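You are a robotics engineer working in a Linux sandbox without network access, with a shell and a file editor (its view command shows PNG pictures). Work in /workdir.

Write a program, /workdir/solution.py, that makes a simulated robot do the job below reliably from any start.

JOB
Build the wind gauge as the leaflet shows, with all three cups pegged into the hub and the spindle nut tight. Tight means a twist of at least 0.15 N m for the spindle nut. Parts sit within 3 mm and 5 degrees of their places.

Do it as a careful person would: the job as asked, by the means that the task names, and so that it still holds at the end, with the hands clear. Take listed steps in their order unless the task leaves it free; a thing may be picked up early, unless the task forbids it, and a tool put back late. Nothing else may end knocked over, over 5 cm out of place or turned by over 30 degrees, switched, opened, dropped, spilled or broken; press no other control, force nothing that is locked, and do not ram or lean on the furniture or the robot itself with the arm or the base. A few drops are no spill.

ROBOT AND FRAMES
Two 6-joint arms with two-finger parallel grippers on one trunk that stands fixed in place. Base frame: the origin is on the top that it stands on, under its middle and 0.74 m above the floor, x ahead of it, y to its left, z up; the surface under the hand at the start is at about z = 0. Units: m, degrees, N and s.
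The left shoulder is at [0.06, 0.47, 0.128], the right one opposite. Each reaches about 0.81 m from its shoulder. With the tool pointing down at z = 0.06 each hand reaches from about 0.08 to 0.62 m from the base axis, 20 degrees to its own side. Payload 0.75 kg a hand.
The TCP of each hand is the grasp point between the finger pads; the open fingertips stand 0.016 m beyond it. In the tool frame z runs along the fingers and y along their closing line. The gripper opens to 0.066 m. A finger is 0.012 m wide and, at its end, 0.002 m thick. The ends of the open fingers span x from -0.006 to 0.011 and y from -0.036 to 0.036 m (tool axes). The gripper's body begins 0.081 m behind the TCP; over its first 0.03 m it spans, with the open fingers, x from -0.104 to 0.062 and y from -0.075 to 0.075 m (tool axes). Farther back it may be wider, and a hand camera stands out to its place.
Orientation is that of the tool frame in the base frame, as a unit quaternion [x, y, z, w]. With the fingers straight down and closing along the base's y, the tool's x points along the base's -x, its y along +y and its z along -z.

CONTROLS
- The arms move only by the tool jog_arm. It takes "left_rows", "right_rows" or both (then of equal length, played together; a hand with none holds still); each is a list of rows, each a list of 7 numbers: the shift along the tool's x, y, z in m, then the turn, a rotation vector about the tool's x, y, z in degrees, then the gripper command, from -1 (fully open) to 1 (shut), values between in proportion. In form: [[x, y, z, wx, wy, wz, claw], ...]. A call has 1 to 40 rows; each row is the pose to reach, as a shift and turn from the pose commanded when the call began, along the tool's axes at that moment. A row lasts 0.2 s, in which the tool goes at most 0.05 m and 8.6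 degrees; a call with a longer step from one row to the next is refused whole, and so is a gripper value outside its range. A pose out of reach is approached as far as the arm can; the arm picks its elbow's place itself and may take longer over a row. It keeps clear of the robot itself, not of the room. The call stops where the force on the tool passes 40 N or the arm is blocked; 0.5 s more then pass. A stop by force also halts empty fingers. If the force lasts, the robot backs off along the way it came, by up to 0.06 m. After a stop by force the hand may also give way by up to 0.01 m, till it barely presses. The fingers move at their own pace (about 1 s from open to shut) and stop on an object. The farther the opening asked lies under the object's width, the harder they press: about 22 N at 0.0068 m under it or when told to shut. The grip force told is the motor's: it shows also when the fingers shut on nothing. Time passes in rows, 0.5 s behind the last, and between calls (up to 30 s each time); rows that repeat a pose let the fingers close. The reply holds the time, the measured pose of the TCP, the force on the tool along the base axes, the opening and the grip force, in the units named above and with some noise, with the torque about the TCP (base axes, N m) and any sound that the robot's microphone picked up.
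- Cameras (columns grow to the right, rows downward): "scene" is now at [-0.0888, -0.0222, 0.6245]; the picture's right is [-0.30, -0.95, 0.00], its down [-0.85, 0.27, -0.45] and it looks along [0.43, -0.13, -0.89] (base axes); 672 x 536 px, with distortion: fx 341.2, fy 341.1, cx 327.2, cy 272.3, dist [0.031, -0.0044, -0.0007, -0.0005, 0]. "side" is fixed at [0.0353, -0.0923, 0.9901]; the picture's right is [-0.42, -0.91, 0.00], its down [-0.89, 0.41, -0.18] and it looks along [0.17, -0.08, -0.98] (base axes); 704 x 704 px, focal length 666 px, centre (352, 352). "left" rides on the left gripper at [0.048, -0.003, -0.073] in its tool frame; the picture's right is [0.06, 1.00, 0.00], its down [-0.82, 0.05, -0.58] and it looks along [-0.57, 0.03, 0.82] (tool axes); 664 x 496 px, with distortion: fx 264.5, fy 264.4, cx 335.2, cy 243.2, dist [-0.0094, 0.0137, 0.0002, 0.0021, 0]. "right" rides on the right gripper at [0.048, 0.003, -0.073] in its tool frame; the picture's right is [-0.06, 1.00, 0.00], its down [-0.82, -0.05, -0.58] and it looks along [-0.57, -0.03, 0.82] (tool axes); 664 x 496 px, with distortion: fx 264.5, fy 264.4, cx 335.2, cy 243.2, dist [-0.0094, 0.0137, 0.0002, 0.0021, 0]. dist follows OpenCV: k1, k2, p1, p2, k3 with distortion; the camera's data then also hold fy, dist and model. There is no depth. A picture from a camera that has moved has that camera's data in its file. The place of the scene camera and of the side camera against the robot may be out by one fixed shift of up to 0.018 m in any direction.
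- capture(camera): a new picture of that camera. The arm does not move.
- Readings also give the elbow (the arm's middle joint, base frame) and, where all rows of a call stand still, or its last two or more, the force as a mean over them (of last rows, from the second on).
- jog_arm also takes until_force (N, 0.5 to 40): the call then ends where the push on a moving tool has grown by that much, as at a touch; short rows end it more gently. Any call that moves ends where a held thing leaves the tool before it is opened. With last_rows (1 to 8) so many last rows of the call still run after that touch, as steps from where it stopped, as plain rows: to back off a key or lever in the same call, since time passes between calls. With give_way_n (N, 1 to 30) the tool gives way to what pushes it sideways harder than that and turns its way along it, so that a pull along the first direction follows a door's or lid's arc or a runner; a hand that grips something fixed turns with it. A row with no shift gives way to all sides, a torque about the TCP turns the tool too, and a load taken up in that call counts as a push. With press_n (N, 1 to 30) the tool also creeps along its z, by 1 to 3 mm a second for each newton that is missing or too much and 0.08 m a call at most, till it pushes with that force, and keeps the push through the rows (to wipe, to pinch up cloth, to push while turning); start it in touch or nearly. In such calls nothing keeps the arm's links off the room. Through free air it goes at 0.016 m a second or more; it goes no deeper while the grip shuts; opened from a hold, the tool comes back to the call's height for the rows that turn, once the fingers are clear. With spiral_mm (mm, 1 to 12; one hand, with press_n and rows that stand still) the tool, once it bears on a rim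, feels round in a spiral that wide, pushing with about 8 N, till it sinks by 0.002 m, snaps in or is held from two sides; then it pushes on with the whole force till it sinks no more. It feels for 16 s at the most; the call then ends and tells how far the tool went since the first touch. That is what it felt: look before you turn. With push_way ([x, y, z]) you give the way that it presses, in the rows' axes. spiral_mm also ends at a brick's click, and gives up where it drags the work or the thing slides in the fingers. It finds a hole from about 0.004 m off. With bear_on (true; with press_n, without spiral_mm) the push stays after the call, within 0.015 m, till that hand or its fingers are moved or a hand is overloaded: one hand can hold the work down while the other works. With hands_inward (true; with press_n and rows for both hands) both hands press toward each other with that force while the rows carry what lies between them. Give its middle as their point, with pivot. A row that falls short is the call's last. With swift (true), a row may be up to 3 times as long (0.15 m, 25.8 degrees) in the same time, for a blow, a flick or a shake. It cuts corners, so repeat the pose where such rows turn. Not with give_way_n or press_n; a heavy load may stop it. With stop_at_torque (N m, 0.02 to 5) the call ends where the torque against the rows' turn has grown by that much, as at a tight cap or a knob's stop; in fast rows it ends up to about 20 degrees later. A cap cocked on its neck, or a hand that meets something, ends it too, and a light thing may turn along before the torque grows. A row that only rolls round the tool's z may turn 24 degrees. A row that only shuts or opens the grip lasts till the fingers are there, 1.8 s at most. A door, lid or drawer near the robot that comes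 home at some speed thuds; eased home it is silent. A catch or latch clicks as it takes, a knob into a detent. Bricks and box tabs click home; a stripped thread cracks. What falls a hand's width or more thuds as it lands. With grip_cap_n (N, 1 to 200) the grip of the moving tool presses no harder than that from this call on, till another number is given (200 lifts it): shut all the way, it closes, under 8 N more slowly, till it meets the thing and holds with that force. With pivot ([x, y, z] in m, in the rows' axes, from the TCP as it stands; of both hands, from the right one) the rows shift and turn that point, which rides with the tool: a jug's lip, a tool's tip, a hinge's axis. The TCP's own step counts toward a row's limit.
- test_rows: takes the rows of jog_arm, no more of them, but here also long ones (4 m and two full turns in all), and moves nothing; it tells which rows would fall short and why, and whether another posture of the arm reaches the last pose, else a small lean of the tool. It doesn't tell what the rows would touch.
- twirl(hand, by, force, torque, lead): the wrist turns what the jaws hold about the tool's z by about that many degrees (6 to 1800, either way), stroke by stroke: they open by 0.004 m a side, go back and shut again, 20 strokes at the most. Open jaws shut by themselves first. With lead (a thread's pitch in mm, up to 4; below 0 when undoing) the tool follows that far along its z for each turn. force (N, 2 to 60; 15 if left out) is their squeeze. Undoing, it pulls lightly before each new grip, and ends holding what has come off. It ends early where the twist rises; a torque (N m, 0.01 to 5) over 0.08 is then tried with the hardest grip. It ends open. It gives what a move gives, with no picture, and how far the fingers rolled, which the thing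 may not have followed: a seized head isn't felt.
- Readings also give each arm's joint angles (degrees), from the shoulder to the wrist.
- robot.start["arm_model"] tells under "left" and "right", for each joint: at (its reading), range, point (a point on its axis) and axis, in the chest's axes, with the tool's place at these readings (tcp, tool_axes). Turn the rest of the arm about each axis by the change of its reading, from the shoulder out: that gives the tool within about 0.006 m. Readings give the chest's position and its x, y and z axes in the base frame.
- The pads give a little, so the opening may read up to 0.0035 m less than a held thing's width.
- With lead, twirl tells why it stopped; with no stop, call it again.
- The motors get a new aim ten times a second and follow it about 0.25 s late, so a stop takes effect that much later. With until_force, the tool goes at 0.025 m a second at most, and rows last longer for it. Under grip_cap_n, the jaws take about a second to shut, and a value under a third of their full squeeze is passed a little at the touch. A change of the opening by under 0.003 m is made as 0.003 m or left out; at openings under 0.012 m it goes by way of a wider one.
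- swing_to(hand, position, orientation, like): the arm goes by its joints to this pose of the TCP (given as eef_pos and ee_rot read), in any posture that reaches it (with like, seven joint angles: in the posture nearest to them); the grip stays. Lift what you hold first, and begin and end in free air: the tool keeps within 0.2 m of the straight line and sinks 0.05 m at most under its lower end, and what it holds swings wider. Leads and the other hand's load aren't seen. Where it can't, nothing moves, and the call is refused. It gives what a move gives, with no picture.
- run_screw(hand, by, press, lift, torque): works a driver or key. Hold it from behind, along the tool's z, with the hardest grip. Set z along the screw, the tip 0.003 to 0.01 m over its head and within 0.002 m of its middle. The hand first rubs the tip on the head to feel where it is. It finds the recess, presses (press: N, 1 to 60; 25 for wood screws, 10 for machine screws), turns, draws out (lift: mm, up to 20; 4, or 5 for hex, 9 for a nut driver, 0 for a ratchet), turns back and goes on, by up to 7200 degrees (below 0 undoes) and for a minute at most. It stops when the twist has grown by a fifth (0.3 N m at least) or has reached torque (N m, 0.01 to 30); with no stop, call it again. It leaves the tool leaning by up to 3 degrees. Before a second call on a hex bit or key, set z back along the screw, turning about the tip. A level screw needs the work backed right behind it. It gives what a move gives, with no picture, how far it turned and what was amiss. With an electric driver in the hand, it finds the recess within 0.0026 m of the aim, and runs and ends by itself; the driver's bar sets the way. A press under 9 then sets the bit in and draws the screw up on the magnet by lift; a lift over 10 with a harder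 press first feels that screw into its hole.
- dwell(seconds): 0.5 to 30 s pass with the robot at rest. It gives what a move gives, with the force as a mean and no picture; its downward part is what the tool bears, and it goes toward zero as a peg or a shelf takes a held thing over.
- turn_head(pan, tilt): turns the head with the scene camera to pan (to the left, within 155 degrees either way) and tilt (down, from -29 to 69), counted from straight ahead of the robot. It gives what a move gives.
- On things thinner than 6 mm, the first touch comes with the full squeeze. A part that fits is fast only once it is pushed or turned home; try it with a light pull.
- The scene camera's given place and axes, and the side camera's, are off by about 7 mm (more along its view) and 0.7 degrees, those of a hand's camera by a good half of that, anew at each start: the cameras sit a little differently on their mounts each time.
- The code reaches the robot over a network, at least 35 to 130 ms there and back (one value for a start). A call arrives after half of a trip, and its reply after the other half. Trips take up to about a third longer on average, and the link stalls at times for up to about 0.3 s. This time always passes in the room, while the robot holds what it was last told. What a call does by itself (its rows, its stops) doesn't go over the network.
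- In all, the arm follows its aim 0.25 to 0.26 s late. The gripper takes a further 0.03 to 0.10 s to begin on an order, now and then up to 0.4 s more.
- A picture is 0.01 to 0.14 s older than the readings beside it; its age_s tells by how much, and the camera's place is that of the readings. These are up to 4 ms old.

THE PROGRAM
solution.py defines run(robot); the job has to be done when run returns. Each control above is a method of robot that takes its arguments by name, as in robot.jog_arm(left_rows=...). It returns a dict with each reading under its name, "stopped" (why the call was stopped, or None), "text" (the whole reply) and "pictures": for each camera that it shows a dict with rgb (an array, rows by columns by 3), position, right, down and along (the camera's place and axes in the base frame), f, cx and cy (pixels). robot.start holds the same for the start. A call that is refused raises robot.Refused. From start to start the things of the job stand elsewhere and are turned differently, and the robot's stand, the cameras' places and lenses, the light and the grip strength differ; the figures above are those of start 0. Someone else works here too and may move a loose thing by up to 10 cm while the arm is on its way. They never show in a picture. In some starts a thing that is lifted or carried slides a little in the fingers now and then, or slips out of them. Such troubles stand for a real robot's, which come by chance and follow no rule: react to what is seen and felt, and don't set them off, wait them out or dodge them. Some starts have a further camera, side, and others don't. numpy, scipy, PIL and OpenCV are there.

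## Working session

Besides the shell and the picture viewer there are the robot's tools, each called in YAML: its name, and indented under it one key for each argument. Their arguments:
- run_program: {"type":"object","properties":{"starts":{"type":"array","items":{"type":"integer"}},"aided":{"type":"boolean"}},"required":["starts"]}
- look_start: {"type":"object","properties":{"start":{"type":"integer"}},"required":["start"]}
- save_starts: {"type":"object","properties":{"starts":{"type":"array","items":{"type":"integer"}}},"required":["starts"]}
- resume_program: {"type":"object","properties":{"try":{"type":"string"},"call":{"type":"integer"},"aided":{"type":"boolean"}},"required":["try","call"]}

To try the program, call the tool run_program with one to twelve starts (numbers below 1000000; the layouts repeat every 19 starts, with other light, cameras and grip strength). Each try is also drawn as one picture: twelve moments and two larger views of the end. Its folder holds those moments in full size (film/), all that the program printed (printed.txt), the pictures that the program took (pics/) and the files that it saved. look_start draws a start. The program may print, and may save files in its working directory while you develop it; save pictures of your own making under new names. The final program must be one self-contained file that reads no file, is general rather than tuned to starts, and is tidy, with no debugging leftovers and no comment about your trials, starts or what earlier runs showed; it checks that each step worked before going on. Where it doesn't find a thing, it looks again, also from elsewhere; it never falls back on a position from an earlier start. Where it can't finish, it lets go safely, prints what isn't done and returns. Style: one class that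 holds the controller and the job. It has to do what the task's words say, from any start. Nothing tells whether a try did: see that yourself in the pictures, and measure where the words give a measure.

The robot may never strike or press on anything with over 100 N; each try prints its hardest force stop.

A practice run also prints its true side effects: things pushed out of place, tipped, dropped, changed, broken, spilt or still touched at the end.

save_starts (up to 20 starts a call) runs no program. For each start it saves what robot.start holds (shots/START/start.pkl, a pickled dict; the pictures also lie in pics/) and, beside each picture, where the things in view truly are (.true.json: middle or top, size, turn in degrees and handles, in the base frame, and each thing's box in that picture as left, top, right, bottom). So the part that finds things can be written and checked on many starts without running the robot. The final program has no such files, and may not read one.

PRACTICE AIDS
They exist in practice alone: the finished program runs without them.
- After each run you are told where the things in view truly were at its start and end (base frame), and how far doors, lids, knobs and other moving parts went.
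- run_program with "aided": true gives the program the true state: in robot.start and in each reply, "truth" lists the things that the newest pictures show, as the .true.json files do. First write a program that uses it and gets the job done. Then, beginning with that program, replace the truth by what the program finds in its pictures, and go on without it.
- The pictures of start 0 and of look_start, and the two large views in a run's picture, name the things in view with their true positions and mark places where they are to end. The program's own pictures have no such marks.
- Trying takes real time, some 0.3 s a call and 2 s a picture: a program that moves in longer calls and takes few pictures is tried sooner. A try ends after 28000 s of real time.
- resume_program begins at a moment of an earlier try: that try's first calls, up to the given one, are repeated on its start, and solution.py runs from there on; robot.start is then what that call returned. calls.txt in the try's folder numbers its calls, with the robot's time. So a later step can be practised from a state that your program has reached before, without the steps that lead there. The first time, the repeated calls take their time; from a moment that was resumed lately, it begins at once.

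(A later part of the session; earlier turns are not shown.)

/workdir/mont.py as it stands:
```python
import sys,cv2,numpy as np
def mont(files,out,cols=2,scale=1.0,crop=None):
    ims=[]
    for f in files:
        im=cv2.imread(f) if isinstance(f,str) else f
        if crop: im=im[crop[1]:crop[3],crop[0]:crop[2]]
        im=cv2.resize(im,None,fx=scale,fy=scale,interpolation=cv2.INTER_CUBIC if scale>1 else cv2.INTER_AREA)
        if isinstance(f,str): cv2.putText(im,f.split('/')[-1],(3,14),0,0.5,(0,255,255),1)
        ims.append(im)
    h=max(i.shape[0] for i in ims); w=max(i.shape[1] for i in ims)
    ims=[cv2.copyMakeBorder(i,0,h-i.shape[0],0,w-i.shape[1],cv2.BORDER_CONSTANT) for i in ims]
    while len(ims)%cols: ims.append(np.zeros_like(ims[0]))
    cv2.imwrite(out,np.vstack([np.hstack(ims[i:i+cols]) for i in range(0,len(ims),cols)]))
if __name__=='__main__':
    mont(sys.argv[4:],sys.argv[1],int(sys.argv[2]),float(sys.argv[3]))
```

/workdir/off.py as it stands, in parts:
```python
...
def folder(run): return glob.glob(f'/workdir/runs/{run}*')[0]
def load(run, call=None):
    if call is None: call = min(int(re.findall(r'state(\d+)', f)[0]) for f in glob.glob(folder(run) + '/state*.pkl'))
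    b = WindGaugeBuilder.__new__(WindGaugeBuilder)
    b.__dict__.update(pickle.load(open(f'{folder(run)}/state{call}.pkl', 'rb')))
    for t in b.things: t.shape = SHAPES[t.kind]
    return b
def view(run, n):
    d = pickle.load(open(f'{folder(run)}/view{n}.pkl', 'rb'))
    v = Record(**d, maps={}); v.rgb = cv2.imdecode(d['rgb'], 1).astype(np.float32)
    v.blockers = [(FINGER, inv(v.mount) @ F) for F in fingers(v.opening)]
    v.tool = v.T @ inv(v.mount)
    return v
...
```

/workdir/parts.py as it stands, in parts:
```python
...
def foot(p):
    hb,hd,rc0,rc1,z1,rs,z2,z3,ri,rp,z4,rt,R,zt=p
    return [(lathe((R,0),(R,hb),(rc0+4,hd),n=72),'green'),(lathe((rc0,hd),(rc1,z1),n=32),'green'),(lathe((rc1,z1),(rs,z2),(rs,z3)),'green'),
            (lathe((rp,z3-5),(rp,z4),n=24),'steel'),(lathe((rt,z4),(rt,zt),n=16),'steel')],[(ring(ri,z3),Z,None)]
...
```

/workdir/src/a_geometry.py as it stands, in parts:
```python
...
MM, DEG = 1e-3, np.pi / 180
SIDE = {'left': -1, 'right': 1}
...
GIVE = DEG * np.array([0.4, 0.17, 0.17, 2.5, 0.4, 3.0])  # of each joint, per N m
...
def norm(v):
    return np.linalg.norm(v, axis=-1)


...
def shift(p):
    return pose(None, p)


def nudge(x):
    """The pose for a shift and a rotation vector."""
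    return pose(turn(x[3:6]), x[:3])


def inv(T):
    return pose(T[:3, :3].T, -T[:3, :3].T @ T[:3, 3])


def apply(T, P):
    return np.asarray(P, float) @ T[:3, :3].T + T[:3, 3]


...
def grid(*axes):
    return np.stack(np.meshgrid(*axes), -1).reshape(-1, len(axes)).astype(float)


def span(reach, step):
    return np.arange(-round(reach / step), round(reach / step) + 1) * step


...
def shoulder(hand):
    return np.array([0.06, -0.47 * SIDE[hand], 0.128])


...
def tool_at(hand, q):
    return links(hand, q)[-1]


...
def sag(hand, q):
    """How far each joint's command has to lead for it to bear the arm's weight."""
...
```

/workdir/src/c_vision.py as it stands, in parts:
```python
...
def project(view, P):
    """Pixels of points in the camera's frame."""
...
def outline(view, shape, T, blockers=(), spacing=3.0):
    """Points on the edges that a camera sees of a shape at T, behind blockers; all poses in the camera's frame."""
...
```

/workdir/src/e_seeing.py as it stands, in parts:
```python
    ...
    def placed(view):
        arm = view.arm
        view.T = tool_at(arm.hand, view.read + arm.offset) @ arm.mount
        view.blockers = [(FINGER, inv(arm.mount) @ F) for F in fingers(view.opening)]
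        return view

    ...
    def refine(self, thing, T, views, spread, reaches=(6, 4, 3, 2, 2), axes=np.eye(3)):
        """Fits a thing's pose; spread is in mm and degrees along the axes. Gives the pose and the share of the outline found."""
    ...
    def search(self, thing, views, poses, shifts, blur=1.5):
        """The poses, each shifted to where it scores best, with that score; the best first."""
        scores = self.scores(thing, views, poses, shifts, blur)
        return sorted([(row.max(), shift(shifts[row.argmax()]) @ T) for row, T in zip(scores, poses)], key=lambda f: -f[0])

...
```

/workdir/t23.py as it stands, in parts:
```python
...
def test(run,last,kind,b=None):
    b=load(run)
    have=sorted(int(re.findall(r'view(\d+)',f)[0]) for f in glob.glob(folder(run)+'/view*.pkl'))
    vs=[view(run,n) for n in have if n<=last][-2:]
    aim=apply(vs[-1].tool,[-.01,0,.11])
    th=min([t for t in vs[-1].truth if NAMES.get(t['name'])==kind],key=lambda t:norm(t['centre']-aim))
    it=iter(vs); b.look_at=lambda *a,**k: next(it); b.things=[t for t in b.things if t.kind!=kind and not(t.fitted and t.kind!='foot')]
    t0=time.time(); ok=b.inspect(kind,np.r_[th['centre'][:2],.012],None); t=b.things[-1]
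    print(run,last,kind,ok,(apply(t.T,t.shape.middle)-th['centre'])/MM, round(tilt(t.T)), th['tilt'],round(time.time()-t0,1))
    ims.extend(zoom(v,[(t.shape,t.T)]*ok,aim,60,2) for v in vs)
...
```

run_program:
  starts: [8,15,1,2,3,4,6,7]
  aided: true

```text
start 8: the program ran to its end; ended at 1162 s after 677 calls; force stops 0; side effects: none; picture: runs/026_start8/film.png
truly, at the start (base frame, m): ball bearing middle [0.406, -0.304, 0.015], turned -168.0 degrees; rotor hub middle [0.332, -0.28, 0.024], turned -90.0 degrees; wind cup middle [0.216, 0.05, 0.009], turned 147.0 degrees; wind cup middle [0.339, 0.184, 0.033], turned -90.0 degrees; wind cup middle [0.071, 0.118, 0.009], turned 66.0 degrees; rain cap middle [0.315, -0.416, 0.006], turned -14.0 degrees; spindle nut middle [0.18, -0.357, 0.011], turned -53.0 degrees; wind gauge foot middle [0.337, -0.05, 0.076], turned -90.0 degrees; wind gauge cup board middle [0.337, 0.19, 0.015], turned -90.0 degrees; wind gauge leaflet middle [0.603, -0.075, 0.133], turned -90.0 degrees; wind gauge hub board middle [0.337, -0.29, 0.012], turned -90.0 degrees
truly, at the end (base frame, m): ball bearing middle [0.336, -0.049, 0.087], turned 164.0 degrees; rotor hub middle [0.336, -0.049, 0.11], turned -158.0 degrees; wind cup middle [0.381, -0.095, 0.119], turned -38.0 degrees; wind cup middle [0.355, 0.013, 0.119], turned 82.0 degrees; wind cup middle [0.273, -0.064, 0.118], turned -158.0 degrees; rain cap middle [0.336, -0.049, 0.131], turned 13.0 degrees; spindle nut middle [0.336, -0.049, 0.145], turned -125.0 degrees; wind gauge hub board middle [0.337, -0.29, 0.012], turned -90.0 degrees; wind gauge cup board middle [0.336, 0.19, 0.015], turned -90.0 degrees
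Setback: the gauge is not where it was
Setback: the gauge is not where it was
Setback: the cap is no longer where it was
The wind gauge is built and its nut is tight.

start 15: the program ran to its end; ended at 1208 s after 696 calls; force stops 0; side effects: none; picture: runs/026_start15/film.png
truly, at the start (base frame, m): ball bearing middle [0.452, -0.064, 0.007], turned 123.0 degrees; rotor hub middle [0.31, -0.317, 0.024], turned -89.0 degrees; wind cup middle [0.381, 0.053, 0.012], turned -102.0 degrees; wind cup middle [0.311, 0.121, 0.033], turned -86.0 degrees; wind cup middle [0.125, 0.058, 0.009], turned -64.0 degrees; rain cap middle [0.228, -0.321, 0.014], turned 139.0 degrees; spindle nut middle [0.183, -0.097, 0.007], turned 5.0 degrees; wind gauge foot middle [0.337, -0.1, 0.076], turned -90.0 degrees; wind gauge hub board middle [0.315, -0.327, 0.012], turned -89.0 degrees; wind gauge cup board middle [0.309, 0.127, 0.015], turned -86.0 degrees; wind gauge leaflet middle [0.598, -0.092, 0.133], turned -91.0 degrees
truly, at the end (base frame, m): ball bearing middle [0.337, -0.1, 0.087], turned 79.0 degrees; rotor hub middle [0.337, -0.101, 0.11], turned 146.0 degrees; wind cup middle [0.324, -0.164, 0.119], turned -94.0 degrees; wind cup middle [0.289, -0.057, 0.119], turned 146.0 degrees; wind cup middle [0.399, -0.081, 0.119], turned 26.0 degrees; rain cap middle [0.337, -0.101, 0.131], turned 65.0 degrees; spindle nut middle [0.337, -0.1, 0.145], turned 99.0 degrees; wind gauge hub board middle [0.315, -0.327, 0.012], turned -89.0 degrees; wind gauge cup board middle [0.308, 0.127, 0.015], turned -85.0 degrees; wind gauge foot middle [0.337, -0.1, 0.076], turned -90.0 degrees
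Setback: the cup slipped out of the fingers
Setback: the cap is no longer where it was
The wind gauge is built and its nut is tight.

start 1: the program ran to its end; ended at 1423 s after 790 calls; force stops 0; side effects: none; picture: runs/026_start1/film.png
truly, at the start (base frame, m): ball bearing middle [0.351, -0.15, 0.007], turned 91.0 degrees; rotor hub middle [0.314, -0.285, 0.024], turned -88.0 degrees; wind cup middle [0.124, -0.034, 0.009], turned -36.0 degrees; wind cup middle [0.339, 0.184, 0.033], turned -90.0 degrees; wind cup middle [0.458, 0.234, 0.024], turned 33.0 degrees; rain cap middle [0.206, -0.296, 0.014], turned 141.0 degrees; spindle nut middle [0.199, -0.16, 0.007], turned -16.0 degrees; wind gauge hub board middle [0.319, -0.295, 0.012], turned -88.0 degrees; wind gauge foot middle [0.337, -0.05, 0.076], turned -90.0 degrees; wind gauge cup board middle [0.337, 0.19, 0.015], turned -90.0 degrees; wind gauge leaflet middle [0.602, -0.05, 0.133], turned -90.0 degrees
truly, at the end (base frame, m): ball bearing middle [0.337, -0.05, 0.087], turned 75.0 degrees; rotor hub middle [0.337, -0.05, 0.11], turned -104.0 degrees; wind cup middle [0.312, -0.11, 0.119], turned -104.0 degrees; wind cup middle [0.298, 0.001, 0.118], turned 136.0 degrees; wind cup middle [0.401, -0.042, 0.119], turned 16.0 degrees; rain cap middle [0.337, -0.05, 0.131], turned 111.0 degrees; spindle nut middle [0.337, -0.05, 0.145], turned 125.0 degrees; wind gauge hub board middle [0.319, -0.295, 0.012], turned -88.0 degrees; wind gauge cup board middle [0.341, 0.187, 0.015], turned -90.0 degrees
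Setback: the gauge is not where it was
Setback: the cup is no longer where it was
Setback: the left arm cannot reach that far
The wind gauge is built and its nut is tight.

start 2: the program ran to its end; ended at 911 s after 532 calls; force stops 0; side effects: none; picture: runs/026_start2/film.png
truly, at the start (base frame, m): ball bearing middle [0.226, -0.191, 0.007], turned 125.0 degrees; rotor hub middle [0.325, -0.373, 0.024], turned -94.0 degrees; wind cup middle [0.214, -0.031, 0.009], turned 17.0 degrees; wind cup middle [0.34, 0.066, 0.033], turned -92.0 degrees; wind cup middle [0.292, 0.24, 0.009], turned -179.0 degrees; rain cap middle [0.451, -0.428, 0.014], turned 167.0 degrees; spindle nut middle [0.307, -0.568, 0.007], turned -64.0 degrees; wind gauge hub board middle [0.329, -0.383, 0.012], turned -94.0 degrees; wind gauge foot middle [0.337, -0.15, 0.076], turned -90.0 degrees; wind gauge cup board middle [0.338, 0.072, 0.015], turned -92.0 degrees
truly, at the end (base frame, m): ball bearing middle [0.337, -0.15, 0.087], turned 122.0 degrees; rotor hub middle [0.337, -0.15, 0.11], turned -29.0 degrees; wind cup middle [0.278, -0.175, 0.119], turned -149.0 degrees; wind cup middle [0.388, -0.189, 0.119], turned -29.0 degrees; wind cup middle [0.345, -0.086, 0.118], turned 91.0 degrees; rain cap middle [0.337, -0.15, 0.131], turned -134.0 degrees; spindle nut middle [0.337, -0.15, 0.145], turned 171.0 degrees; wind gauge hub board middle [0.329, -0.383, 0.012], turned -94.0 degrees; wind gauge foot middle [0.337, -0.15, 0.076], turned -90.0 degrees; wind gauge cup board middle [0.34, 0.072, 0.015], turned -92.0 degrees
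Setback: the cap does not sit right
The wind gauge is built and its nut is tight.

start 3: the program ran to its end; ended at 1134 s after 674 calls; force stops 0; side effects: none; picture: runs/026_start3/film.png
truly, at the start (base frame, m): ball bearing middle [0.239, -0.215, 0.015], turned -172.0 degrees; rotor hub middle [0.332, -0.28, 0.024], turned -90.0 degrees; wind cup middle [0.227, 0.039, 0.009], turned 13.0 degrees; wind cup middle [0.339, 0.184, 0.033], turned -90.0 degrees; wind cup middle [0.18, 0.169, 0.015], turned 11.0 degrees; rain cap middle [0.247, -0.429, 0.006], turned -19.0 degrees; spindle nut middle [0.183, -0.161, 0.007], turned 20.0 degrees; wind gauge cup board middle [0.337, 0.19, 0.015], turned -90.0 degrees; wind gauge foot middle [0.337, -0.05, 0.076], turned -90.0 degrees; wind gauge hub board middle [0.337, -0.29, 0.012], turned -90.0 degrees; wind gauge leaflet middle [0.612, -0.061, 0.133], turned -89.0 degrees
truly, at the end (base frame, m): ball bearing middle [0.339, -0.053, 0.087], turned -162.0 degrees; rotor hub middle [0.339, -0.053, 0.11], turned 96.0 degrees; wind cup middle [0.281, -0.082, 0.118], turned -144.0 degrees; wind cup middle [0.342, 0.011, 0.119], turned 96.0 degrees; wind cup middle [0.393, -0.088, 0.119], turned -24.0 degrees; rain cap middle [0.339, -0.053, 0.131], turned 24.0 degrees; spindle nut middle [0.339, -0.053, 0.145], turned 49.0 degrees; wind gauge hub board middle [0.334, -0.291, 0.012], turned -90.0 degrees; wind gauge cup board middle [0.334, 0.188, 0.015], turned -90.0 degrees
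Setback: the cup does not sit right
Setback: the gauge is not where it was
The wind gauge is built and its nut is tight.

start 4: the program ran to its end; ended at 1109 s after 628 calls; force stops 0; side effects: none; picture: runs/026_start4/film.png
truly, at the start (base frame, m): ball bearing middle [0.398, -0.479, 0.007], turned -78.0 degrees; rotor hub middle [0.332, -0.33, 0.024], turned -90.0 degrees; wind cup middle [0.15, -0.022, 0.009], turned -40.0 degrees; wind cup middle [0.339, 0.134, 0.033], turned -90.0 degrees; wind cup middle [0.275, 0.254, 0.009], turned 177.0 degrees; rain cap middle [0.419, -0.291, 0.014], turned 30.0 degrees; spindle nut middle [0.171, -0.196, 0.007], turned -179.0 degrees; wind gauge hub board middle [0.337, -0.34, 0.012], turned -90.0 degrees; wind gauge foot middle [0.337, -0.1, 0.076], turned -90.0 degrees; wind gauge cup board middle [0.337, 0.14, 0.015], turned -90.0 degrees; wind gauge leaflet middle [0.606, -0.117, 0.133], turned -88.0 degrees
truly, at the end (base frame, m): ball bearing middle [0.337, -0.099, 0.087], turned -1.0 degrees; rotor hub middle [0.338, -0.1, 0.11], turned -10.0 degrees; wind cup middle [0.399, -0.121, 0.119], turned -10.0 degrees; wind cup middle [0.325, -0.036, 0.119], turned 110.0 degrees; wind cup middle [0.289, -0.142, 0.119], turned -130.0 degrees; rain cap middle [0.338, -0.099, 0.131], turned 88.0 degrees; spindle nut middle [0.337, -0.1, 0.145], turned -35.0 degrees; wind gauge hub board middle [0.337, -0.34, 0.012], turned -90.0 degrees; wind gauge cup board middle [0.336, 0.14, 0.015], turned -90.0 degrees; wind gauge foot middle [0.337, -0.1, 0.076], turned -90.0 degrees
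Setback: the cap does not sit right
Setback: the nut slipped out of the fingers
Setback: the nut is no longer where it was
The wind gauge is built and its nut is tight.

start 6: the program ran to its end; ended at 1085 s after 634 calls; force stops 0; side effects: none; picture: runs/026_start6/film.png
truly, at the start (base frame, m): ball bearing middle [0.229, -0.104, 0.007], turned -113.0 degrees; rotor hub middle [0.323, -0.396, 0.024], turned -101.0 degrees; wind cup middle [0.287, -0.028, 0.009], turned 57.0 degrees; wind cup middle [0.339, 0.084, 0.033], turned -90.0 degrees; wind cup middle [0.41, -0.049, 0.009], turned -18.0 degrees; rain cap middle [0.417, -0.383, 0.014], turned 157.0 degrees; spindle nut middle [0.239, -0.178, 0.007], turned 95.0 degrees; wind gauge cup board middle [0.337, 0.09, 0.015], turned -90.0 degrees; wind gauge foot middle [0.337, -0.15, 0.076], turned -90.0 degrees; wind gauge hub board middle [0.326, -0.407, 0.012], turned -101.0 degrees; wind gauge leaflet middle [0.602, -0.15, 0.133], turned -90.0 degrees
truly, at the end (base frame, m): ball bearing middle [0.337, -0.15, 0.087], turned -87.0 degrees; rotor hub middle [0.337, -0.15, 0.11], turned 13.0 degrees; wind cup middle [0.402, -0.144, 0.119], turned 13.0 degrees; wind cup middle [0.31, -0.208, 0.119], turned -107.0 degrees; wind cup middle [0.301, -0.097, 0.118], turned 133.0 degrees; rain cap middle [0.337, -0.15, 0.131], turned 157.0 degrees; spindle nut middle [0.337, -0.15, 0.145], turned -101.0 degrees; wind gauge hub board middle [0.326, -0.407, 0.012], turned -101.0 degrees; wind gauge foot middle [0.337, -0.15, 0.076], turned -90.0 degrees; wind gauge cup board middle [0.336, 0.088, 0.015], turned -90.0 degrees
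The wind gauge is built and its nut is tight.

start 7: the program ran to its end; ended at 1590 s after 946 calls; force stops 0; side effects: none; picture: runs/026_start7/film.png
truly, at the start (base frame, m): ball bearing middle [0.388, -0.368, 0.015], turned -90.0 degrees; rotor hub middle [0.326, -0.368, 0.024], turned -91.0 degrees; wind cup middle [0.248, -0.105, 0.009], turned 82.0 degrees; wind cup middle [0.339, 0.084, 0.033], turned -90.0 degrees; wind cup middle [0.148, 0.121, 0.009], turned -79.0 degrees; rain cap middle [0.269, -0.53, 0.006], turned 161.0 degrees; spindle nut middle [0.192, -0.318, 0.015], turned -153.0 degrees; wind gauge hub board middle [0.33, -0.379, 0.012], turned -91.0 degrees; wind gauge foot middle [0.337, -0.15, 0.076], turned -90.0 degrees; wind gauge cup board middle [0.337, 0.09, 0.015], turned -90.0 degrees; wind gauge leaflet middle [0.604, -0.154, 0.133], turned -91.0 degrees
truly, at the end (base frame, m): ball bearing middle [0.337, -0.15, 0.087], turned -47.0 degrees; rotor hub middle [0.337, -0.15, 0.11], turned -176.0 degrees; wind cup middle [0.364, -0.209, 0.119], turned -56.0 degrees; wind cup middle [0.273, -0.144, 0.119], turned -176.0 degrees; wind cup middle [0.374, -0.097, 0.118], turned 64.0 degrees; rain cap middle [0.337, -0.15, 0.131], turned 176.0 degrees; spindle nut middle [0.337, -0.15, 0.145], turned 96.0 degrees; wind gauge hub board middle [0.33, -0.379, 0.012], turned -91.0 degrees; wind gauge foot middle [0.337, -0.15, 0.076], turned -90.0 degrees; wind gauge cup board middle [0.336, 0.088, 0.015], turned -90.0 degrees
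Setback: the gauge is not where it was
Setback: the gauge is not where it was
Setback: the cup does not sit right
Setback: the cup is no longer where it was
Setback: the cup does not sit right
The wind gauge is built and its nut is tight.
```

```bash
cd /workdir; for s in 8 15 1 2; do echo "=== $s"; grep -v " way " runs/026_start$s/log.txt | grep -B5 -A3 SETBACK | sed -E "s/\('foot'.*//" | cut -c1-170; done
```

```text
=== 8
224 at grasp [ 0.5  0.6  0.1  0.1 -0.1 -0. ]
225 shut 6.70
227 load cup at [212.1  56.7  38.2] tilt 91 err [-3.9  6.7 -0.8] t91 share 0.82 [ 0.2 -0.2 -2.5 -0.3  2.6  0. ]
234 load cup at [257.  -14.2 154. ] tilt 0 err [-2.   6.8  1. ] t1 share 0.86 [-0.2  0.4  0.4  0.3 -1.6  0.2]
234 gauge  share 0.32 [ 1.6  0.9  0.4 -0.  -0.   2.4]
234 SETBACK the gauge is not where it was
238 load cup at [ 140.7 -122.4   71.8] tilt 90 err [-2.3  5.6 -0.2] t90 share 0.82 [ 0.6 -0.4 -2.  -0.3  1.5 -0.4]
246 glance cup [ 163.4 -135.8   20.4] 0.63
250 inspect cup at [ 141.3 -122.2    7.4] tilt 89 err [-2.7  5.8 -1.6] t90 share 0.87 [0.87 0.42 0.37 0.24] 0.72
--
265 at grasp [ 0.2  0.8  0.7  0.2 -0.   0.1]
266 shut 6.70
268 load cup at [ 142.2 -121.3   38.5] tilt 90 err [-1.8  5.7 -0.5] t90 share 0.78 [ 0.   0.1 -2.2 -0.2  1.5  0.1]
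272 load cup at [257.5 -13.2 158.8] tilt 0 err [-2.5  6.8  0.8] t1 share 0.90 [-0.1 -0.1  0.5  0.2 -0.6 -0.1]
272 gauge  share 0.22 [ 1.2  0.  -0.2  0.  -0.2 -0.9]
272 SETBACK the gauge is not where it was
276 load cup at [ 143.8 -117.7   74.6] tilt 90 err [-2.2  6.3 -0.4] t89 share 0.88 [ 0.2 -0.2 -0.6 -0.   0.7 -0.2]
284 glance cup [156.2 -96.9  25.4] 0.59
287 inspect cup at [ 144.8 -120.4    7.4] tilt 90 err [-2.2  6.6 -1.6] t90 share 0.90 [0.90 0.53 0.46 0.33] 0.63
--
458 confirm cup at [381.  -86.2 119.4] tilt 4 err [-2.   8.8  0.4] t3 share 0.77 0.68 [-1.9  2.2  1.9 -0.1  3.5 -0.7]
458 snapshot [cap nut] clock 738.00 cpu 72.08
458 plan cap right 0.24 1.18 [  14.   -11.6  131.    -0.    60.5 -121.1] [ 0.  0. -1.]
461 pick cap at [ 317.2 -418.2    4.8] tilt 0 err [-10.8  44.8  -1.2] t0 share 0.99 [ 3.6 -8.8  0.3  0.   0.   0.3]
464 pick cap at [ 315.2 -415.2    4.8] tilt 0 err [-25.8  95.8  -1.2] t0 share 0.00 [-2.  3.  0.  0.  0. -0.]
464 SETBACK the cap is no longer where it was
471 rotor turned 0 2.01
471 gauge  share 0.78 [-1.  -0.3 -0.2  0.   0.   0.3]
471 confirm cap at [334.7 -43.2 147.4] tilt 1 err [ -6.3 467.8 141.4] t0 share 0.15 -0.00 [-0.1 -0.1 16.  -1.   0.6  0.2]
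=== 15
334 pick cup at [122.3  59.5   7.8] tilt 91 err [-2.7  1.5 -1.2] t90 share 0.86 [-2.  -2.1  1.2  1.7 -0.1  0.9]
337 pick cup at [122.3  59.5   7.7] tilt 91 err [-2.7  1.5 -1.3] t90 share 0.80 [-0.1 -0.1 -0.1 -0.  -0.8  0. ]
343 at grasp [-0.3 -0.2 -0.8 -0.3  0.2 -0.1]
344 shut 7.00
345 TEXT jog_arm stopped in row 7 (right hand): the held thing left the tool; the commanded pose is now the measured one
345 SETBACK the cup slipped out of the fingers
347 resync right [ 0.5 -0.1  0.3 -0.6  0.1  0.6] [ 84.5  41.3  45.2  -0.3  91.6 148. ] [ 55.7 -18.8 122.   -2.4  36.8  93.7]
354 rotor turned -3 0.99
354 gauge  share 0.85 [-0.2  0.  -0.3  0.1 -0.1  2.9]
--
483 confirm cup at [288.  -54.2 116.7] tilt 2 err [-1.   2.8 -2.3] t2 share 0.94 0.68 [ 0.8 -0.8 -0.9 -1.4 -1.8  0.1]
483 snapshot [cap nut] clock 772.70 cpu 79.13
483 plan cap right 0.00 0.90 [ 41.5 -19.3 136.1   0.   63.2  85.1] [ 0.  0. -1.]
486 pick cap at [ 226.7 -319.3   14. ] tilt 0 err [-1.3  1.7 -0. ] t0 share 0.94 [ 0.6 -0.3  0.1 -0.  -0.   0.1]
490 pick cap at [ 229.6 -321.7   14. ] tilt 0 err [-62.4  34.3  -0. ] t0 share 0.03 [ 2.9 -2.4  0.  -0.  -0.  -0. ]
490 SETBACK the cap is no longer where it was
498 rotor turned 0 1.78
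498 gauge  share 0.86 [ 0.3 -0.4 -0.3  0.  -0.2  0.8]
498 confirm cap at [336.  -97.6 148.1] tilt 0 err [ 44.  258.4 134.1] t0 share 0.13 0.02 [ 0.1  0.2 16.7  0.3  0.2  0.1]
=== 1
299 at grasp [ 0.2  0.3  0.8  0.   0.1 -0. ]
300 shut 6.60
302 load cup at [124.7 -32.9  37.2] tilt 91 err [ 0.7  1.1 -2.8] t91 share 0.90 [ 0.1 -0.2 -0.3 -0.4 -0.1 -0. ]
308 load cup at [ 281.7 -113.3  159. ] tilt 1 err [ 1.7 -2.3  0. ] t1 share 0.83 [ 0.5 -0.1 -1.3  0.4  1.2 -0.1]
308 gauge  share 0.24 [ 0.3  0.3 -0.1 -0.1 -0.2 -0.4]
308 SETBACK the gauge is not where it was
312 load cup at [ 320.  -452.    71.2] tilt 90 err [-7.  -4.   1.2] t90 share 0.86 [ 0.8  0.1  1.3  0.3 -1.6  0.2]
320 glance cup [ 320.2 -476.5   21.6] 0.73
324 inspect cup at [ 319.6 -449.7   10. ] tilt 90 err [-6.4 -3.7  1. ] t90 share 0.84 [0.84 0.40 0.45 0.24] 0.65
--
399 shut 19.20
409 rotor turned -3 0.99
409 gauge  share 0.84 [ 0.1  0.4 -0.5 -0.2  0.   2.8]
409 plan cup left 3.04 4.23 [-23.2  28.1  72.6   1.6  78.8 -71. ] [-0.1 -1.  -0. ]
412 pick cup at [497.6 267.3  19.8] tilt 90 err [39.6 33.3 -4.2] t90 share 0.48 [-0.5  1.2  0.7  0.6 -0.8 -0.4]
412 SETBACK the cup is no longer where it was
419 rotor turned 0 0.92
419 gauge  share 0.83 [-0.5  0.5 -0.4 -0.  -0.1  0.8]
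419 confirm cup at [387.1  -5.3 132.8] tilt 1 err [ 36.1 108.7  15.8] t4 share 0.03 0.02 [ 2.   4.4 12.9  0.2 -0.7 -0.3]
--
501 at grasp [ 0.3 -0.5  0.5 -0.  -0.  -0.1]
502 shut 6.60
504 load cup at [342.  179.4  62.2] tilt 3 err [-0.  -2.6  0.2] t0 share 0.73 [ 6.7 -0.5 -6.6  0.7 -0.3 -0.4]
509 load cup at [256.8 -30.3 146.7] tilt 24 err [-0.2 -1.3 -3.3] t20 share 0.66 [ 6.6  0.6 -7.8 -1.5 23.7  0.5]
509 gauge  share 0.97 [-0.2 -0.  -0.5 -0.1  0.4 -0.4]
509 SETBACK the left arm cannot reach that far
513 load cup at [144.7  83.8 112.9] tilt 74 err [-1.3 -4.2 -1.1] t70 share 0.74 [-0.1  0.2 -0.  -0.5 -0.4 -0.2]
523 glance cup [149.9  90.9  26.4] 0.15
526 inspect cup at [125.6  33.1  13.1] tilt 89 err [-31.4  34.1  -0.9] t90 share 0.08 [0.04 0.08 0.07 0.04] 0.09
=== 2
361 over [ 340.5 -146.3  172.4] ('cap', [0.337, -0.149, 0.163], -133.0, 1) 
371 lowered cap 0.99
380 rotor turned -3 1.44
380 gauge  share 0.70 [ 0.5  0.3 -0.2  0.2 -0.   0.8]
380 confirm cap at [ 336.8 -149.   121.5] tilt 1 err [-0.2  1.  -9.5] t0 share 0.37 0.31 [ 0.5 -0.1 -9.9  0.5 -0.3 -0.8]
380 SETBACK the cap does not sit right
388 rotor turned 0 1.14
388 gauge  share 0.74 [ 0.6 -0.5  0.2 -0.   0.   0.8]
388 confirm cap at [ 337.  -149.8  130.4] tilt 1 err [ 0.   0.2 -0.6] t0 share 0.68 0.35 [ 0.1 -0.3 -1.   1.3 -0.4 -0.3]
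```

```bash
cd /workdir && for s in 3 4 7; do echo "=== $s"; grep -v " way " runs/026_start$s/log.txt | grep -B5 -A3 SETBACK | sed -E "s/\('foot'.*//" | cut -c1-170; done
```

```text
=== 3
292 lowered cup -2.38
295 resync left [ 1.4  1.2 -0.4 -2.3  1.7  1.9] [-83.5  33.4 106.1 -77.  -74.5 -49.1] [-83.5  23.  104.6 -80.5 -72.1 -36.9]
303 rotor turned 141 0.72
303 gauge  share 0.69 [-1.7 -0.2 -0.3  0.4 -0.2 -2. ]
303 confirm cup at [397.2 -77.8 119.7] tilt 4 err [ 1.2 -0.8  1.7] t4 share 0.65 0.59 [-4.2  3.3  3.8  1.1  4.2 -1.3]
303 SETBACK the cup does not sit right
312 rotor turned 0 0.84
312 gauge  share 0.59 [ 0.4  1.  -0.   0.6  0.1  0. ]
312 plan cup right 1.73 1.93 [ 52.4  36.2  40.9  -1.7 102.5  70.3] [ 0.1  0.  -1. ]
--
326 at grasp [-0.5 -0.9 -0.6 -0.  -0.1  0.1]
327 shut 6.80
329 load cup at [400.5 -80.2 147.9] tilt 6 err [ 5.5 -1.2  0.9] t4 share 0.85 [ 0.1  0.7  0.6 -0.8 -0.1  0.7]
334 load cup at [406.2 -73.2 159.9] tilt 1 err [ 5.2 -1.2  0.9] t2 share 0.82 [ 0.1 -0.7  0.   0.8  0.2 -1.1]
334 gauge  share 0.18 [ 0.  -0.5  0.1 -0.  -0.1 -0.2]
334 SETBACK the gauge is not where it was
338 load cup at [ 403.8 -304.5  110.4] tilt 71 err [ 2.8 -1.5 -0.6] t70 share 0.91 [-4.8 -0.   4.3  0.5 -0.5  0.6]
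349 glance cup [ 410.5 -310.2   34. ] 0.09
355 rotor turned 6 0.92
=== 4
407 over [332.6 -98.8 173. ] ('cap', [0.337, -0.1, 0.163], 91.0, 0) 
417 lowered cap 0.09
426 rotor turned 0 1.91
426 gauge  share 0.75 [0.5 0.8 0.1 0.2 0.1 0.8]
426 confirm cap at [336.7 -99.3 122.5] tilt 1 err [-1.3  0.7 -8.5] t0 share 0.39 0.38 [ 0.2 -0.1 -8.9  0.4 -0.5 -0.2]
426 SETBACK the cap does not sit right
434 rotor turned 0 1.67
434 gauge  share 0.72 [-0.3  0.4 -0.1  0.3  0.1 -0.2]
434 confirm cap at [336.3 -99.  131.4] tilt 1 err [-1.7  1.   0.4] t0 share 0.84 0.41 [ 0.1 -0.3  0.   0.5 -0.   0.2]
--
437 pick nut at [ 170.7 -196.     5.5] tilt 0 err [-0.3 -0.  -1.5] t0 share 0.91 [-0.1 -0.9  0.  -0.   0.   0.1]
442 pick nut at [ 170.2 -195.9    5.5] tilt 0 err [-0.8  0.1 -1.5] t0 share 0.85 [-0.4  0.2 -0.  -0.   0.   0.1]
448 at grasp [-0.4 -0.  -0.6 -0.1  0.4  0.1]
449 shut 24.20
450 TEXT jog_arm stopped in row 7 (right hand): the held thing left the tool; the commanded pose is now the measured one
450 SETBACK the nut slipped out of the fingers
452 resync right [-0.4 -0.1 -0.   0.4  0.3 -0.5] [  77.5  -13.3  124.6   -9.4   64.1 -114. ] [ 52.2  -3.   95.5   0.4  67.5 -46.3]
459 rotor turned 0 2.44
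459 gauge  share 0.80 [ 0.1 -0.4 -0.3  0.2  0.1  0.2]
459 confirm nut at [336.3 -99.2 150. ] tilt 0 err [170.3 103.8 143. ] t0 share 0.05 0.03 [-0.  -0.  -1.   0.1 -0.   0. ]
465 glance nut [ 162.5 -200.    12. ] 0.48
468 inspect nut at [ 165.2 -202.3    5.2] tilt 0 err [-0.8  0.7 -1.8] t0 share 0.92 [0.91 0.71 0.82 0.58 0.63 0.69 0.69 0.67 0.41 0.52] 0.56
468 plan nut right 0.52 0.55 [  69.    -6.8  125.8   -0.    61.1 -124.7] [ 0.  0. -1.]
472 pick nut at [ 163.6 -200.6    5.2] tilt 0 err [-2.4  2.4 -1.8] t0 share 0.23 [-1.6  1.7 -0.   0.   0.   0. ]
472 SETBACK the nut is no longer where it was
479 rotor turned 0 2.21
479 gauge  share 0.80 [ 0.1  0.2 -0.3  0.3  0.2 -0.3]
479 confirm nut at [336.5 -98.9 149.1] tilt 0 err [170.5 104.1 142.1] t0 share 0.07 0.02 [ 0.   0.  -1.9  0.   0.1  0. ]
=== 7
377 TEXT jog_arm the right tool went since the first touch: [0.0003, -0.002, -0.0434] | stopped in row 2 (right hand): it sank and bears again, or is held from two sides;
377 felt [ 0.7 -1.  -0.9  0.7 -0.7  0.6]
377 lowered hub -0.86
380 resync right [-0.1  0.1 -0.3  0.3  0.1 -0.7] [ 49.6  10.5  80.5  -0.1  89.7 140. ] [ 52.3 -29.  129.9  -2.9  39.1  94.4]
387 gauge  share 0.41 [-1.2  0.1 -0.4  0.1 -0.1  0. ]
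387 SETBACK the gauge is not where it was
394 gauge  share 0.39 [-1.2 -0.2 -0.2 -0.1  0.1  0. ]
394 SETBACK the gauge is not where it was
397 leaflet leaflet at [ 601.  -157.   132.5] tilt 0 share 0.87 0.63
403 gauge  share 0.56 [-0.4 -0.1  0.1  0.2 -0.2  0. ]
403 confirm hub at [ 331.1 -155.3  106.7] tilt 0 err [-5.9 -5.3 -3.3] t0 share 0.52 0.45 [ 0.  -0.3 -3.   0.5  0.  -1.3]
--
480 felt [ 0.1 -1.6  2.2  1.4 -0.5  0.5]
481 lowered cup 1.68
484 resync right [ 0.3  0.3  0.2 -0.6 -0.7  0.6] [ 16.2   9.8 160.4 -57.9 -84.5 -81.2] [ 48.3 -34.6 132.4   3.1  42.4 -94.8]
491 rotor turned 3 0.36
491 gauge  share 0.42 [ 0.2  2.  -0.5 -0.5 -0.1  0.5]
491 SETBACK the gauge is not where it was
498 rotor turned 3 0.36
498 gauge  share 0.43 [-0.   1.9 -0.3 -0.6 -0.  -3. ]
498 SETBACK the gauge is not where it was
501 leaflet leaflet at [ 601.  -157.   132.5] tilt 0 share 0.86 0.63
507 rotor turned 0 0.41
507 gauge  share 0.56 [ 1.4  0.   0.3  0.3  0.2 -4.3]
--
568 lowered cup -1.37
571 resync left [ 0.   0.6  0.1 -0.3  0.1 -0.2] [-82.6  41.4  89.6 -64.8 -64.  -46.6] [-82.6  38.9  89.6 -65.9 -62.9 -44.2]
579 rotor turned -15 0.21
579 gauge  share 0.69 [-1.5  0.9 -0.4  0.2 -0.1 -0. ]
579 confirm cup at [ 274.2 -129.4  127.4] tilt 2 err [1.2 7.6 9.4] t3 share 0.24 0.23 [ 4.7 -3.1  7.1  1.5  0.4  1.2]
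579 SETBACK the cup does not sit right
586 rotor turned 12 0.39
586 gauge  share 0.66 [-0.3  0.5 -1.   0.1 -0.2  2.9]
586 confirm cup at [ 263.8 -139.9  116.9] tilt 3 err [-9.2 -2.9 -1.1] t3 share 0.94 0.65 [ 0.7 -0.5 -0.2 -2.4 -2.3  0.1]
586 plan cup right 4.53 5.81 [  59.6  -11.9  111.1  -11.    65.3 -145.7] [-0.2  0.  -1. ]
591 pick cup at [ 267.  -169.5  118.9] tilt 5 err [ -6.  -32.5   0.9] t3 share 0.08 [-1.   8.2 -0.1  0.1  0.1  0.1]
591 SETBACK the cup is no longer where it was
598 rotor turned -117 0.82
598 gauge  share 0.48 [ 0.4  0.5 -0.6 -0.4 -0.  -1.5]
598 confirm cup at [ 267.9 -147.1  123.8] tilt 2 err [ -5.1 -10.1   5.8] t3 share 0.62 0.57 [ 2.7 -1.3  5.9 -0.2 -1.8  0.7]
--
641 TEXT jog_arm right hand out of reach, approached as far as the arm can: row 16 (row 16: the arm can't take that pose from this posture; short by 0.008 m and 5.0 degre
641 resync right [ 15.8   6.6 -13.7  71.6  73.7 -65.7] [  56.5    4.3   81.6   -2.8   92.9 -122.6] [  21.6  -10.   112.8 -138.8  -71.7    1.8]
648 rotor turned 0 0.66
648 gauge  share 0.52 [ 0.  -1.3  0.3  0.3 -0.1  2. ]
648 confirm cup at [ 267.8 -150.2  121. ] tilt 2 err [-5.2 -8.2  3. ] t4 share 0.26 0.41 [ 4.8 -4.8  2.9  0.6 -1.7 -1. ]
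648 SETBACK the cup does not sit right
657 rotor turned 0 0.65
657 gauge  share 0.42 [-0.9 -1.9  0.4  0.2 -0.2  0.1]
657 SETBACK the gauge is not where it was
660 leaflet leaflet at [ 601.1 -156.9  132.5] tilt 0 share 0.85 0.63
666 rotor turned 0 0.85
666 gauge  share 0.79 [ 2.   0.2 -0.   0.1 -0.1  0.9]
```

```bash
cd /workdir && python3 mont.py v/a.jpg 2 0.6 runs/026_start8/o0234_gauge0.jpg runs/026_start8/o0272_gauge0.jpg runs/026_start1/o0308_gauge0.jpg runs/026_start3/o0334_gauge0.jpg; grep -h " cal " runs/026_start*/log.txt
```

```text
43 cal 12 [1.6 1.7 1.6 1.8 1.9] [336.9 -53. ] [ 0.8  0.1  0.2 -2.9 -0.4  0.9] [-1.2  0.  -0.2  0.2  2.7 -0.3]
43 cal 12 [1.1 1.1 0.6 1.6 0.8] [335.6 -97.5] [-1.1  0.2  0.2  3.1 -0.2  2.3] [-0.5  0.   0.2  1.7  0.1  2.2]
36 cal 9 [1.1 1.6 0.9 2.3 0.8] [ 334.5 -149.1] [-0.4  0.   0.3  1.3  0.4 -3.7] [ 2.3  0.7 -0.3 -5.2 -0.7  2.1]
43 cal 10 [0.6 1.2 1.1 4.5 3.1] [343.3 -51.5] [ 2.1 -0.6  0.1 -6.3 -0.4  2.1] [-1.5 -0.1  0.3  2.8 -0.8 -0.1]
37 cal 10 [1.5 1.5 0.7 0.7 1.3] [336.4 -98.4] [-0.7  0.5 -0.1  2.5  0.3  1.9] [ 0.4 -0.  -0.  -0.8 -0.   1.3]
37 cal 9 [1.7 1.4 1.  2.1 0.7] [ 336.1 -150.6] [ 0.8 -0.5  0.2 -1.8  0.9 -5.7] [ 0.1  0.  -0.  -0.3  0.5  3.2]
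38 cal 9 [1.2 1.3 1.7 3.2 3.7] [ 327.5 -154.8] [-1.8  0.4 -0.7  2.2 -0.3 -1.8] [ 1.8 -0.7  1.1 -5.4  0.6 -1.2]
43 cal 12 [1.1 0.7 0.8 2.1 1.7] [335.3 -43.4] [ 0.1  0.1  0.4  2.5  2.3 -0.1] [-1.2 -0.7  0.9  5.3 -1.   0.2]
```

View /workdir/v/a.jpg

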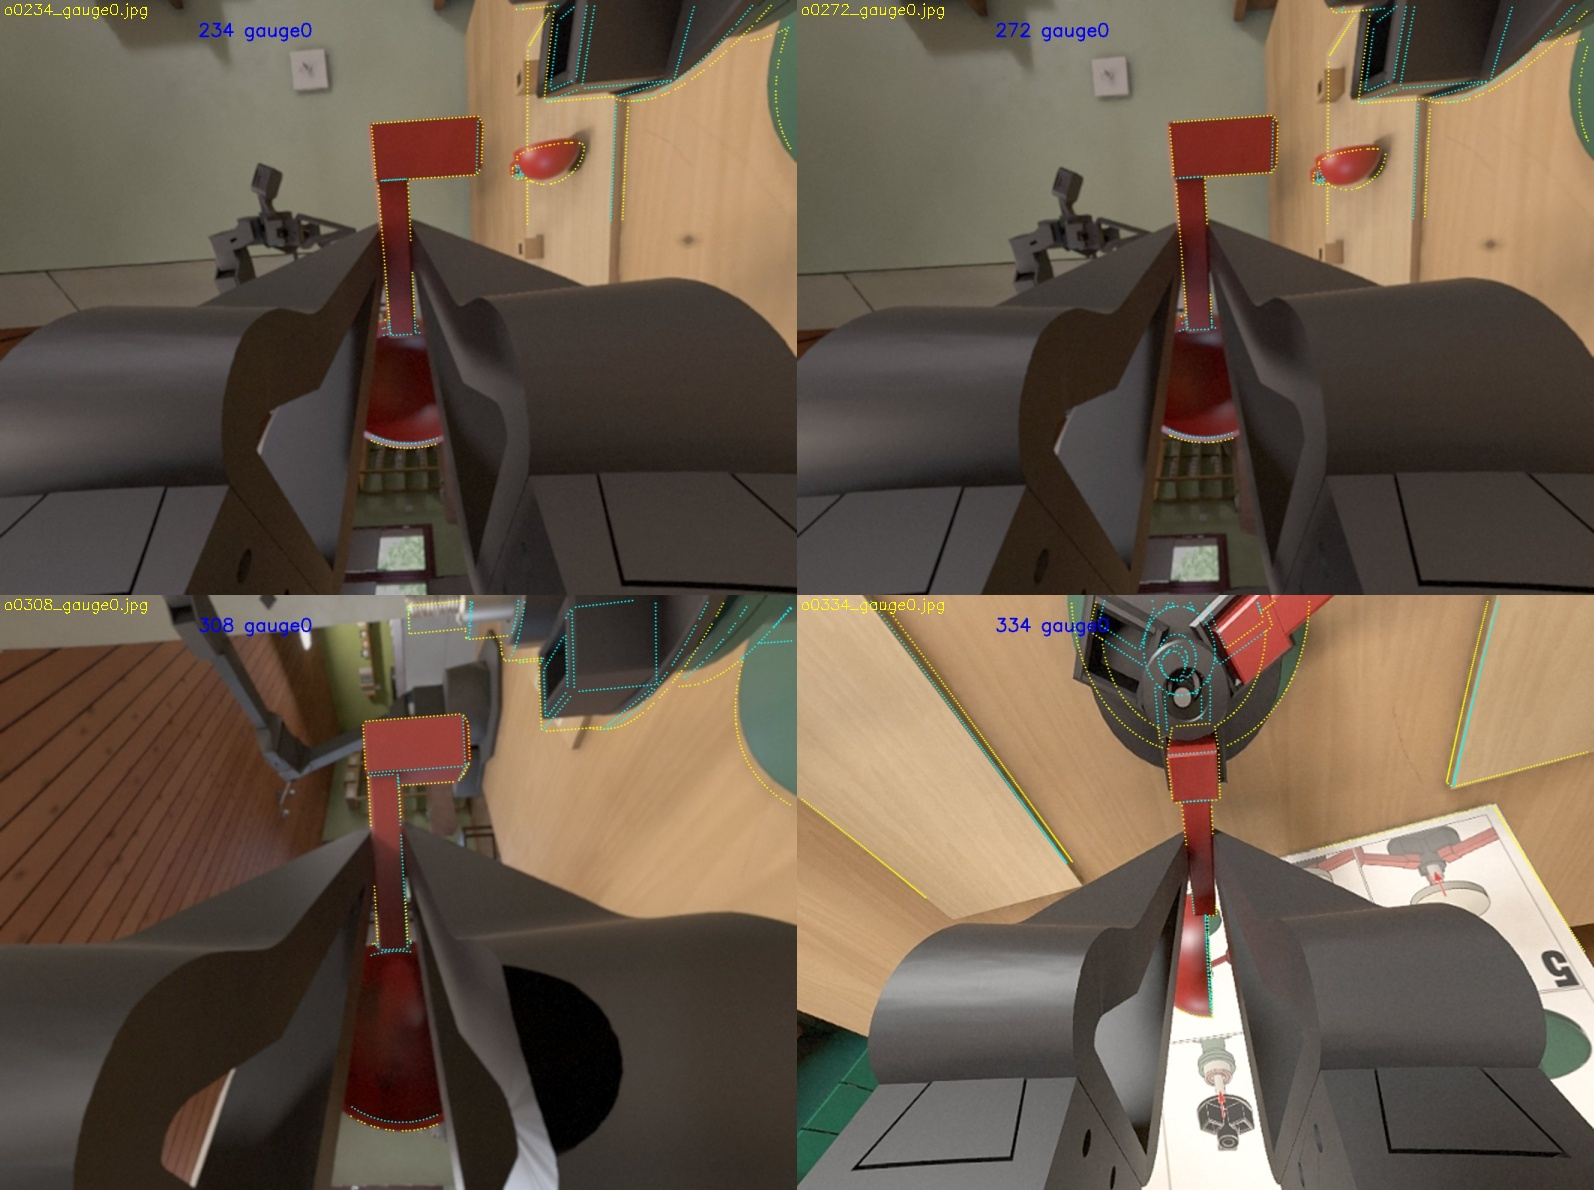

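```bash
cd /workdir && cat > t30.py <<'E'
from off import *
import off, sys
off.VERBOSE=False
out={}
for run in sys.argv[2:]:
    b=load(run); b.things=[b.foot]; rows=[]
    for n in sorted(int(re.findall(r'view(\d+)',f)[0]) for f in glob.glob(folder(run)+'/view*.pkl')):
        v=view(run,n); arm=b.arms[v.hand]; v.arm=arm; b.placed(v)
        th=[t for t in v.truth or [] if t['name']=='wind gauge foot']
        if not th: continue
        c=project(v,apply(inv(v.T),b.foot.T[:3,3]+0.03*Z)); d=norm(v.T[:3,3]-b.foot.T[:3,3])
        if not(40<c[0]<620 and 30<c[1]<300 and d<0.4 and (inv(v.T)@b.foot.T)[2,3]>0.05): continue
        T=b.search(b.foot,[v],[b.foot.T],grid(span(16,4),span(16,4),span(8,8))*MM,3)[0][1]
        T,share=b.refine(b.foot,T,[v],(10,10,10,5,5,0.01),(12,8,5,3,2,2))
        line=outline(v,b.foot.shape,inv(v.T)@T,v.blockers)
        rows.append(dict(n=n,hand=v.hand,read=v.read,seen=inv(v.T)@T,mount=arm.mount,share=share,foot=np.array(th[0]['centre']),pts=line.outer.sum()))
    out[run]=rows; print(run,len(rows),sum(r['share']>0.7 for r in rows),flush=True)
pickle.dump(out,open(sys.argv[1],'wb'))
E
(python3 t30.py sight_a.pkl 026_start3 026_start7 026_start8 026_start2 & python3 t30.py sight_b.pkl 026_start1 026_start15 026_start4 026_start6; wait)
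```

```text
026_start1 50 40
026_start3 53 35
026_start15 50 40
026_start7 82 57
026_start4 45 25
026_start8 48 31
026_start6 45 37
026_start2 41 25
```

```bash
cd /workdir && cat > t31.py <<'E'
from off import *
D={**pickle.load(open('sight_a.pkl','rb')),**pickle.load(open('sight_b.pkl','rb'))}
def torque(hand,q): return sag(hand,q)/GIVE
def fit(rows,hand,terms,show=False):
    feats={'one':lambda q,t:np.ones(6),'tau':lambda q,t:t/np.array([1,5,3,.3,.5,.1]),'sgn':lambda q,t:np.tanh(t/0.02),'q':lambda q,t:q,'sin':lambda q,t:np.sin(q),'cos':lambda q,t:np.cos(q),'sin2':lambda q,t:np.sin(2*q),'cos2':lambda q,t:np.cos(2*q)}
    jt=[t for t in terms if t in feats]
    F=[np.array([feats[k](r['read'],torque(hand,r['read'])) for k in jt]) for r in rows]
    n=6*len(jt)
    def err(x):
        out=[]
        for r,f in zip(rows,F):
            T=tool_at(hand,r['read']+(f*x[:n].reshape(-1,6)).sum(0))
            if 'base' in terms: T=shift(shoulder(hand))@nudge(x[n+6:n+12]*[.3,.3,.3,1,1,1])@shift(-shoulder(hand))@T
            if 'mount' in terms: T=T@nudge(x[n:n+6]*[.3,.3,.3,1,1,1])
            T=T@r['mount']@r['seen']
            out.append(np.r_[(apply(T,0.05*Z)-[*r['foot'][:2],0.05])/(0.5*MM),T[:2,2]/(0.3*DEG)])
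        return np.r_[np.concatenate(out),x/(4*DEG)]
    s=least_squares(err,np.zeros(n+12),loss='soft_l1',x_scale=0.01)
    r=s.fun[:5*len(rows)].reshape(-1,5)
    return s.x,r
if __name__=='__main__':
  models=[('one',),('one','mount'),('one','base'),('one','tau'),('one','sgn'),('one','q'),('one','sin','cos')]
  print(models)
  for run,rows in D.items():
    for hand in SIDE:
        R=[r for r in rows if r['hand']==hand and r['share']>0.7 and r['pts']>120]
        if len(R)<8: continue
        print(run,hand,len(R),*[f"{np.sqrt(np.mean(r[:,:3]**2)):.1f}/{np.sqrt(np.mean(r[:,3:]**2)):.1f}" for m in models for x,r in [fit(R,hand,m)]],fit(R,hand,('one',))[0][:6]/DEG,flush=True)
E
python3 t31.py
```

```text
[('one',), ('one', 'mount'), ('one', 'base'), ('one', 'tau'), ('one', 'sgn'), ('one', 'q'), ('one', 'sin', 'cos')]
026_start3 left 10 4.0/1.7 3.3/1.4 2.1/1.6 3.3/1.9 3.8/1.8 1.8/2.2 1.5/2.0 [ 1.6 -1.3  1.4 -6.  -1.   1.3]
026_start3 right 20 1.7/0.8 1.1/0.6 0.9/0.7 1.3/0.9 1.6/0.8 0.9/0.8 0.9/0.8 [-0.8 -0.4  0.6  2.8 -0.8  0.1]
026_start7 right 43 3.1/1.1 2.5/1.3 1.1/1.0 2.2/1.4 3.0/1.1 1.4/1.3 1.3/1.3 [ 1.8  0.9 -0.7 -5.8  0.7 -0.3]
026_start8 left 10 2.4/1.3 2.2/1.2 0.7/0.7 1.1/1.3 2.2/1.3 0.8/0.9 0.6/0.8 [-0.1  1.1 -0.8  2.5  2.1 -0.4]
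026_start8 right 19 2.2/1.1 1.4/0.9 1.0/0.8 1.6/1.0 1.9/1.0 0.9/0.9 0.9/0.9 [-1.9 -1.5  1.8  5.4 -1.1  0.7]
026_start2 right 15 1.3/1.3 0.8/1.1 1.1/0.8 1.1/1.3 1.2/1.3 1.0/1.4 1.0/1.3 [ 2.2  0.9 -0.6 -5.3 -0.4  2.5]
026_start1 left 8 1.1/0.8 0.9/0.7 0.5/0.6 0.6/0.8 1.0/0.8 0.5/0.7 0.4/0.7 [-1.   0.6 -0.3  3.1 -0.2  2. ]
026_start1 right 26 1.1/0.6 0.4/0.4 1.0/0.6 0.9/0.6 0.9/0.6 0.8/0.5 0.8/0.6 [-0.8 -0.1  0.4  1.7  0.1  2.3]
026_start15 left 8 1.1/0.8 0.9/0.7 0.5/0.6 0.6/0.8 1.0/0.8 0.5/0.7 0.4/0.7 [-1.   0.6 -0.3  3.1 -0.2  2. ]
026_start15 right 26 1.1/0.6 0.4/0.4 1.0/0.6 0.9/0.6 0.9/0.6 0.8/0.5 0.8/0.6 [-0.8 -0.1  0.4  1.7  0.1  2.3]
026_start4 right 14 1.0/0.8 0.5/0.7 0.9/0.8 0.8/0.8 0.9/0.8 0.7/0.8 0.6/0.8 [ 0.3 -0.  -0.  -0.9  0.1  1.1]
026_start6 left 8 1.6/1.2 0.7/1.1 1.5/1.0 1.0/1.1 1.4/1.1 1.0/1.1 0.9/1.0 [ 0.8 -0.5  0.  -1.7  1.  -5.9]
026_start6 right 27 1.1/1.3 0.9/1.2 0.8/0.9 1.0/1.2 1.0/1.2 1.0/1.3 0.9/1.1 [ 0.   0.4 -0.4 -0.2  0.7  3.1]
```

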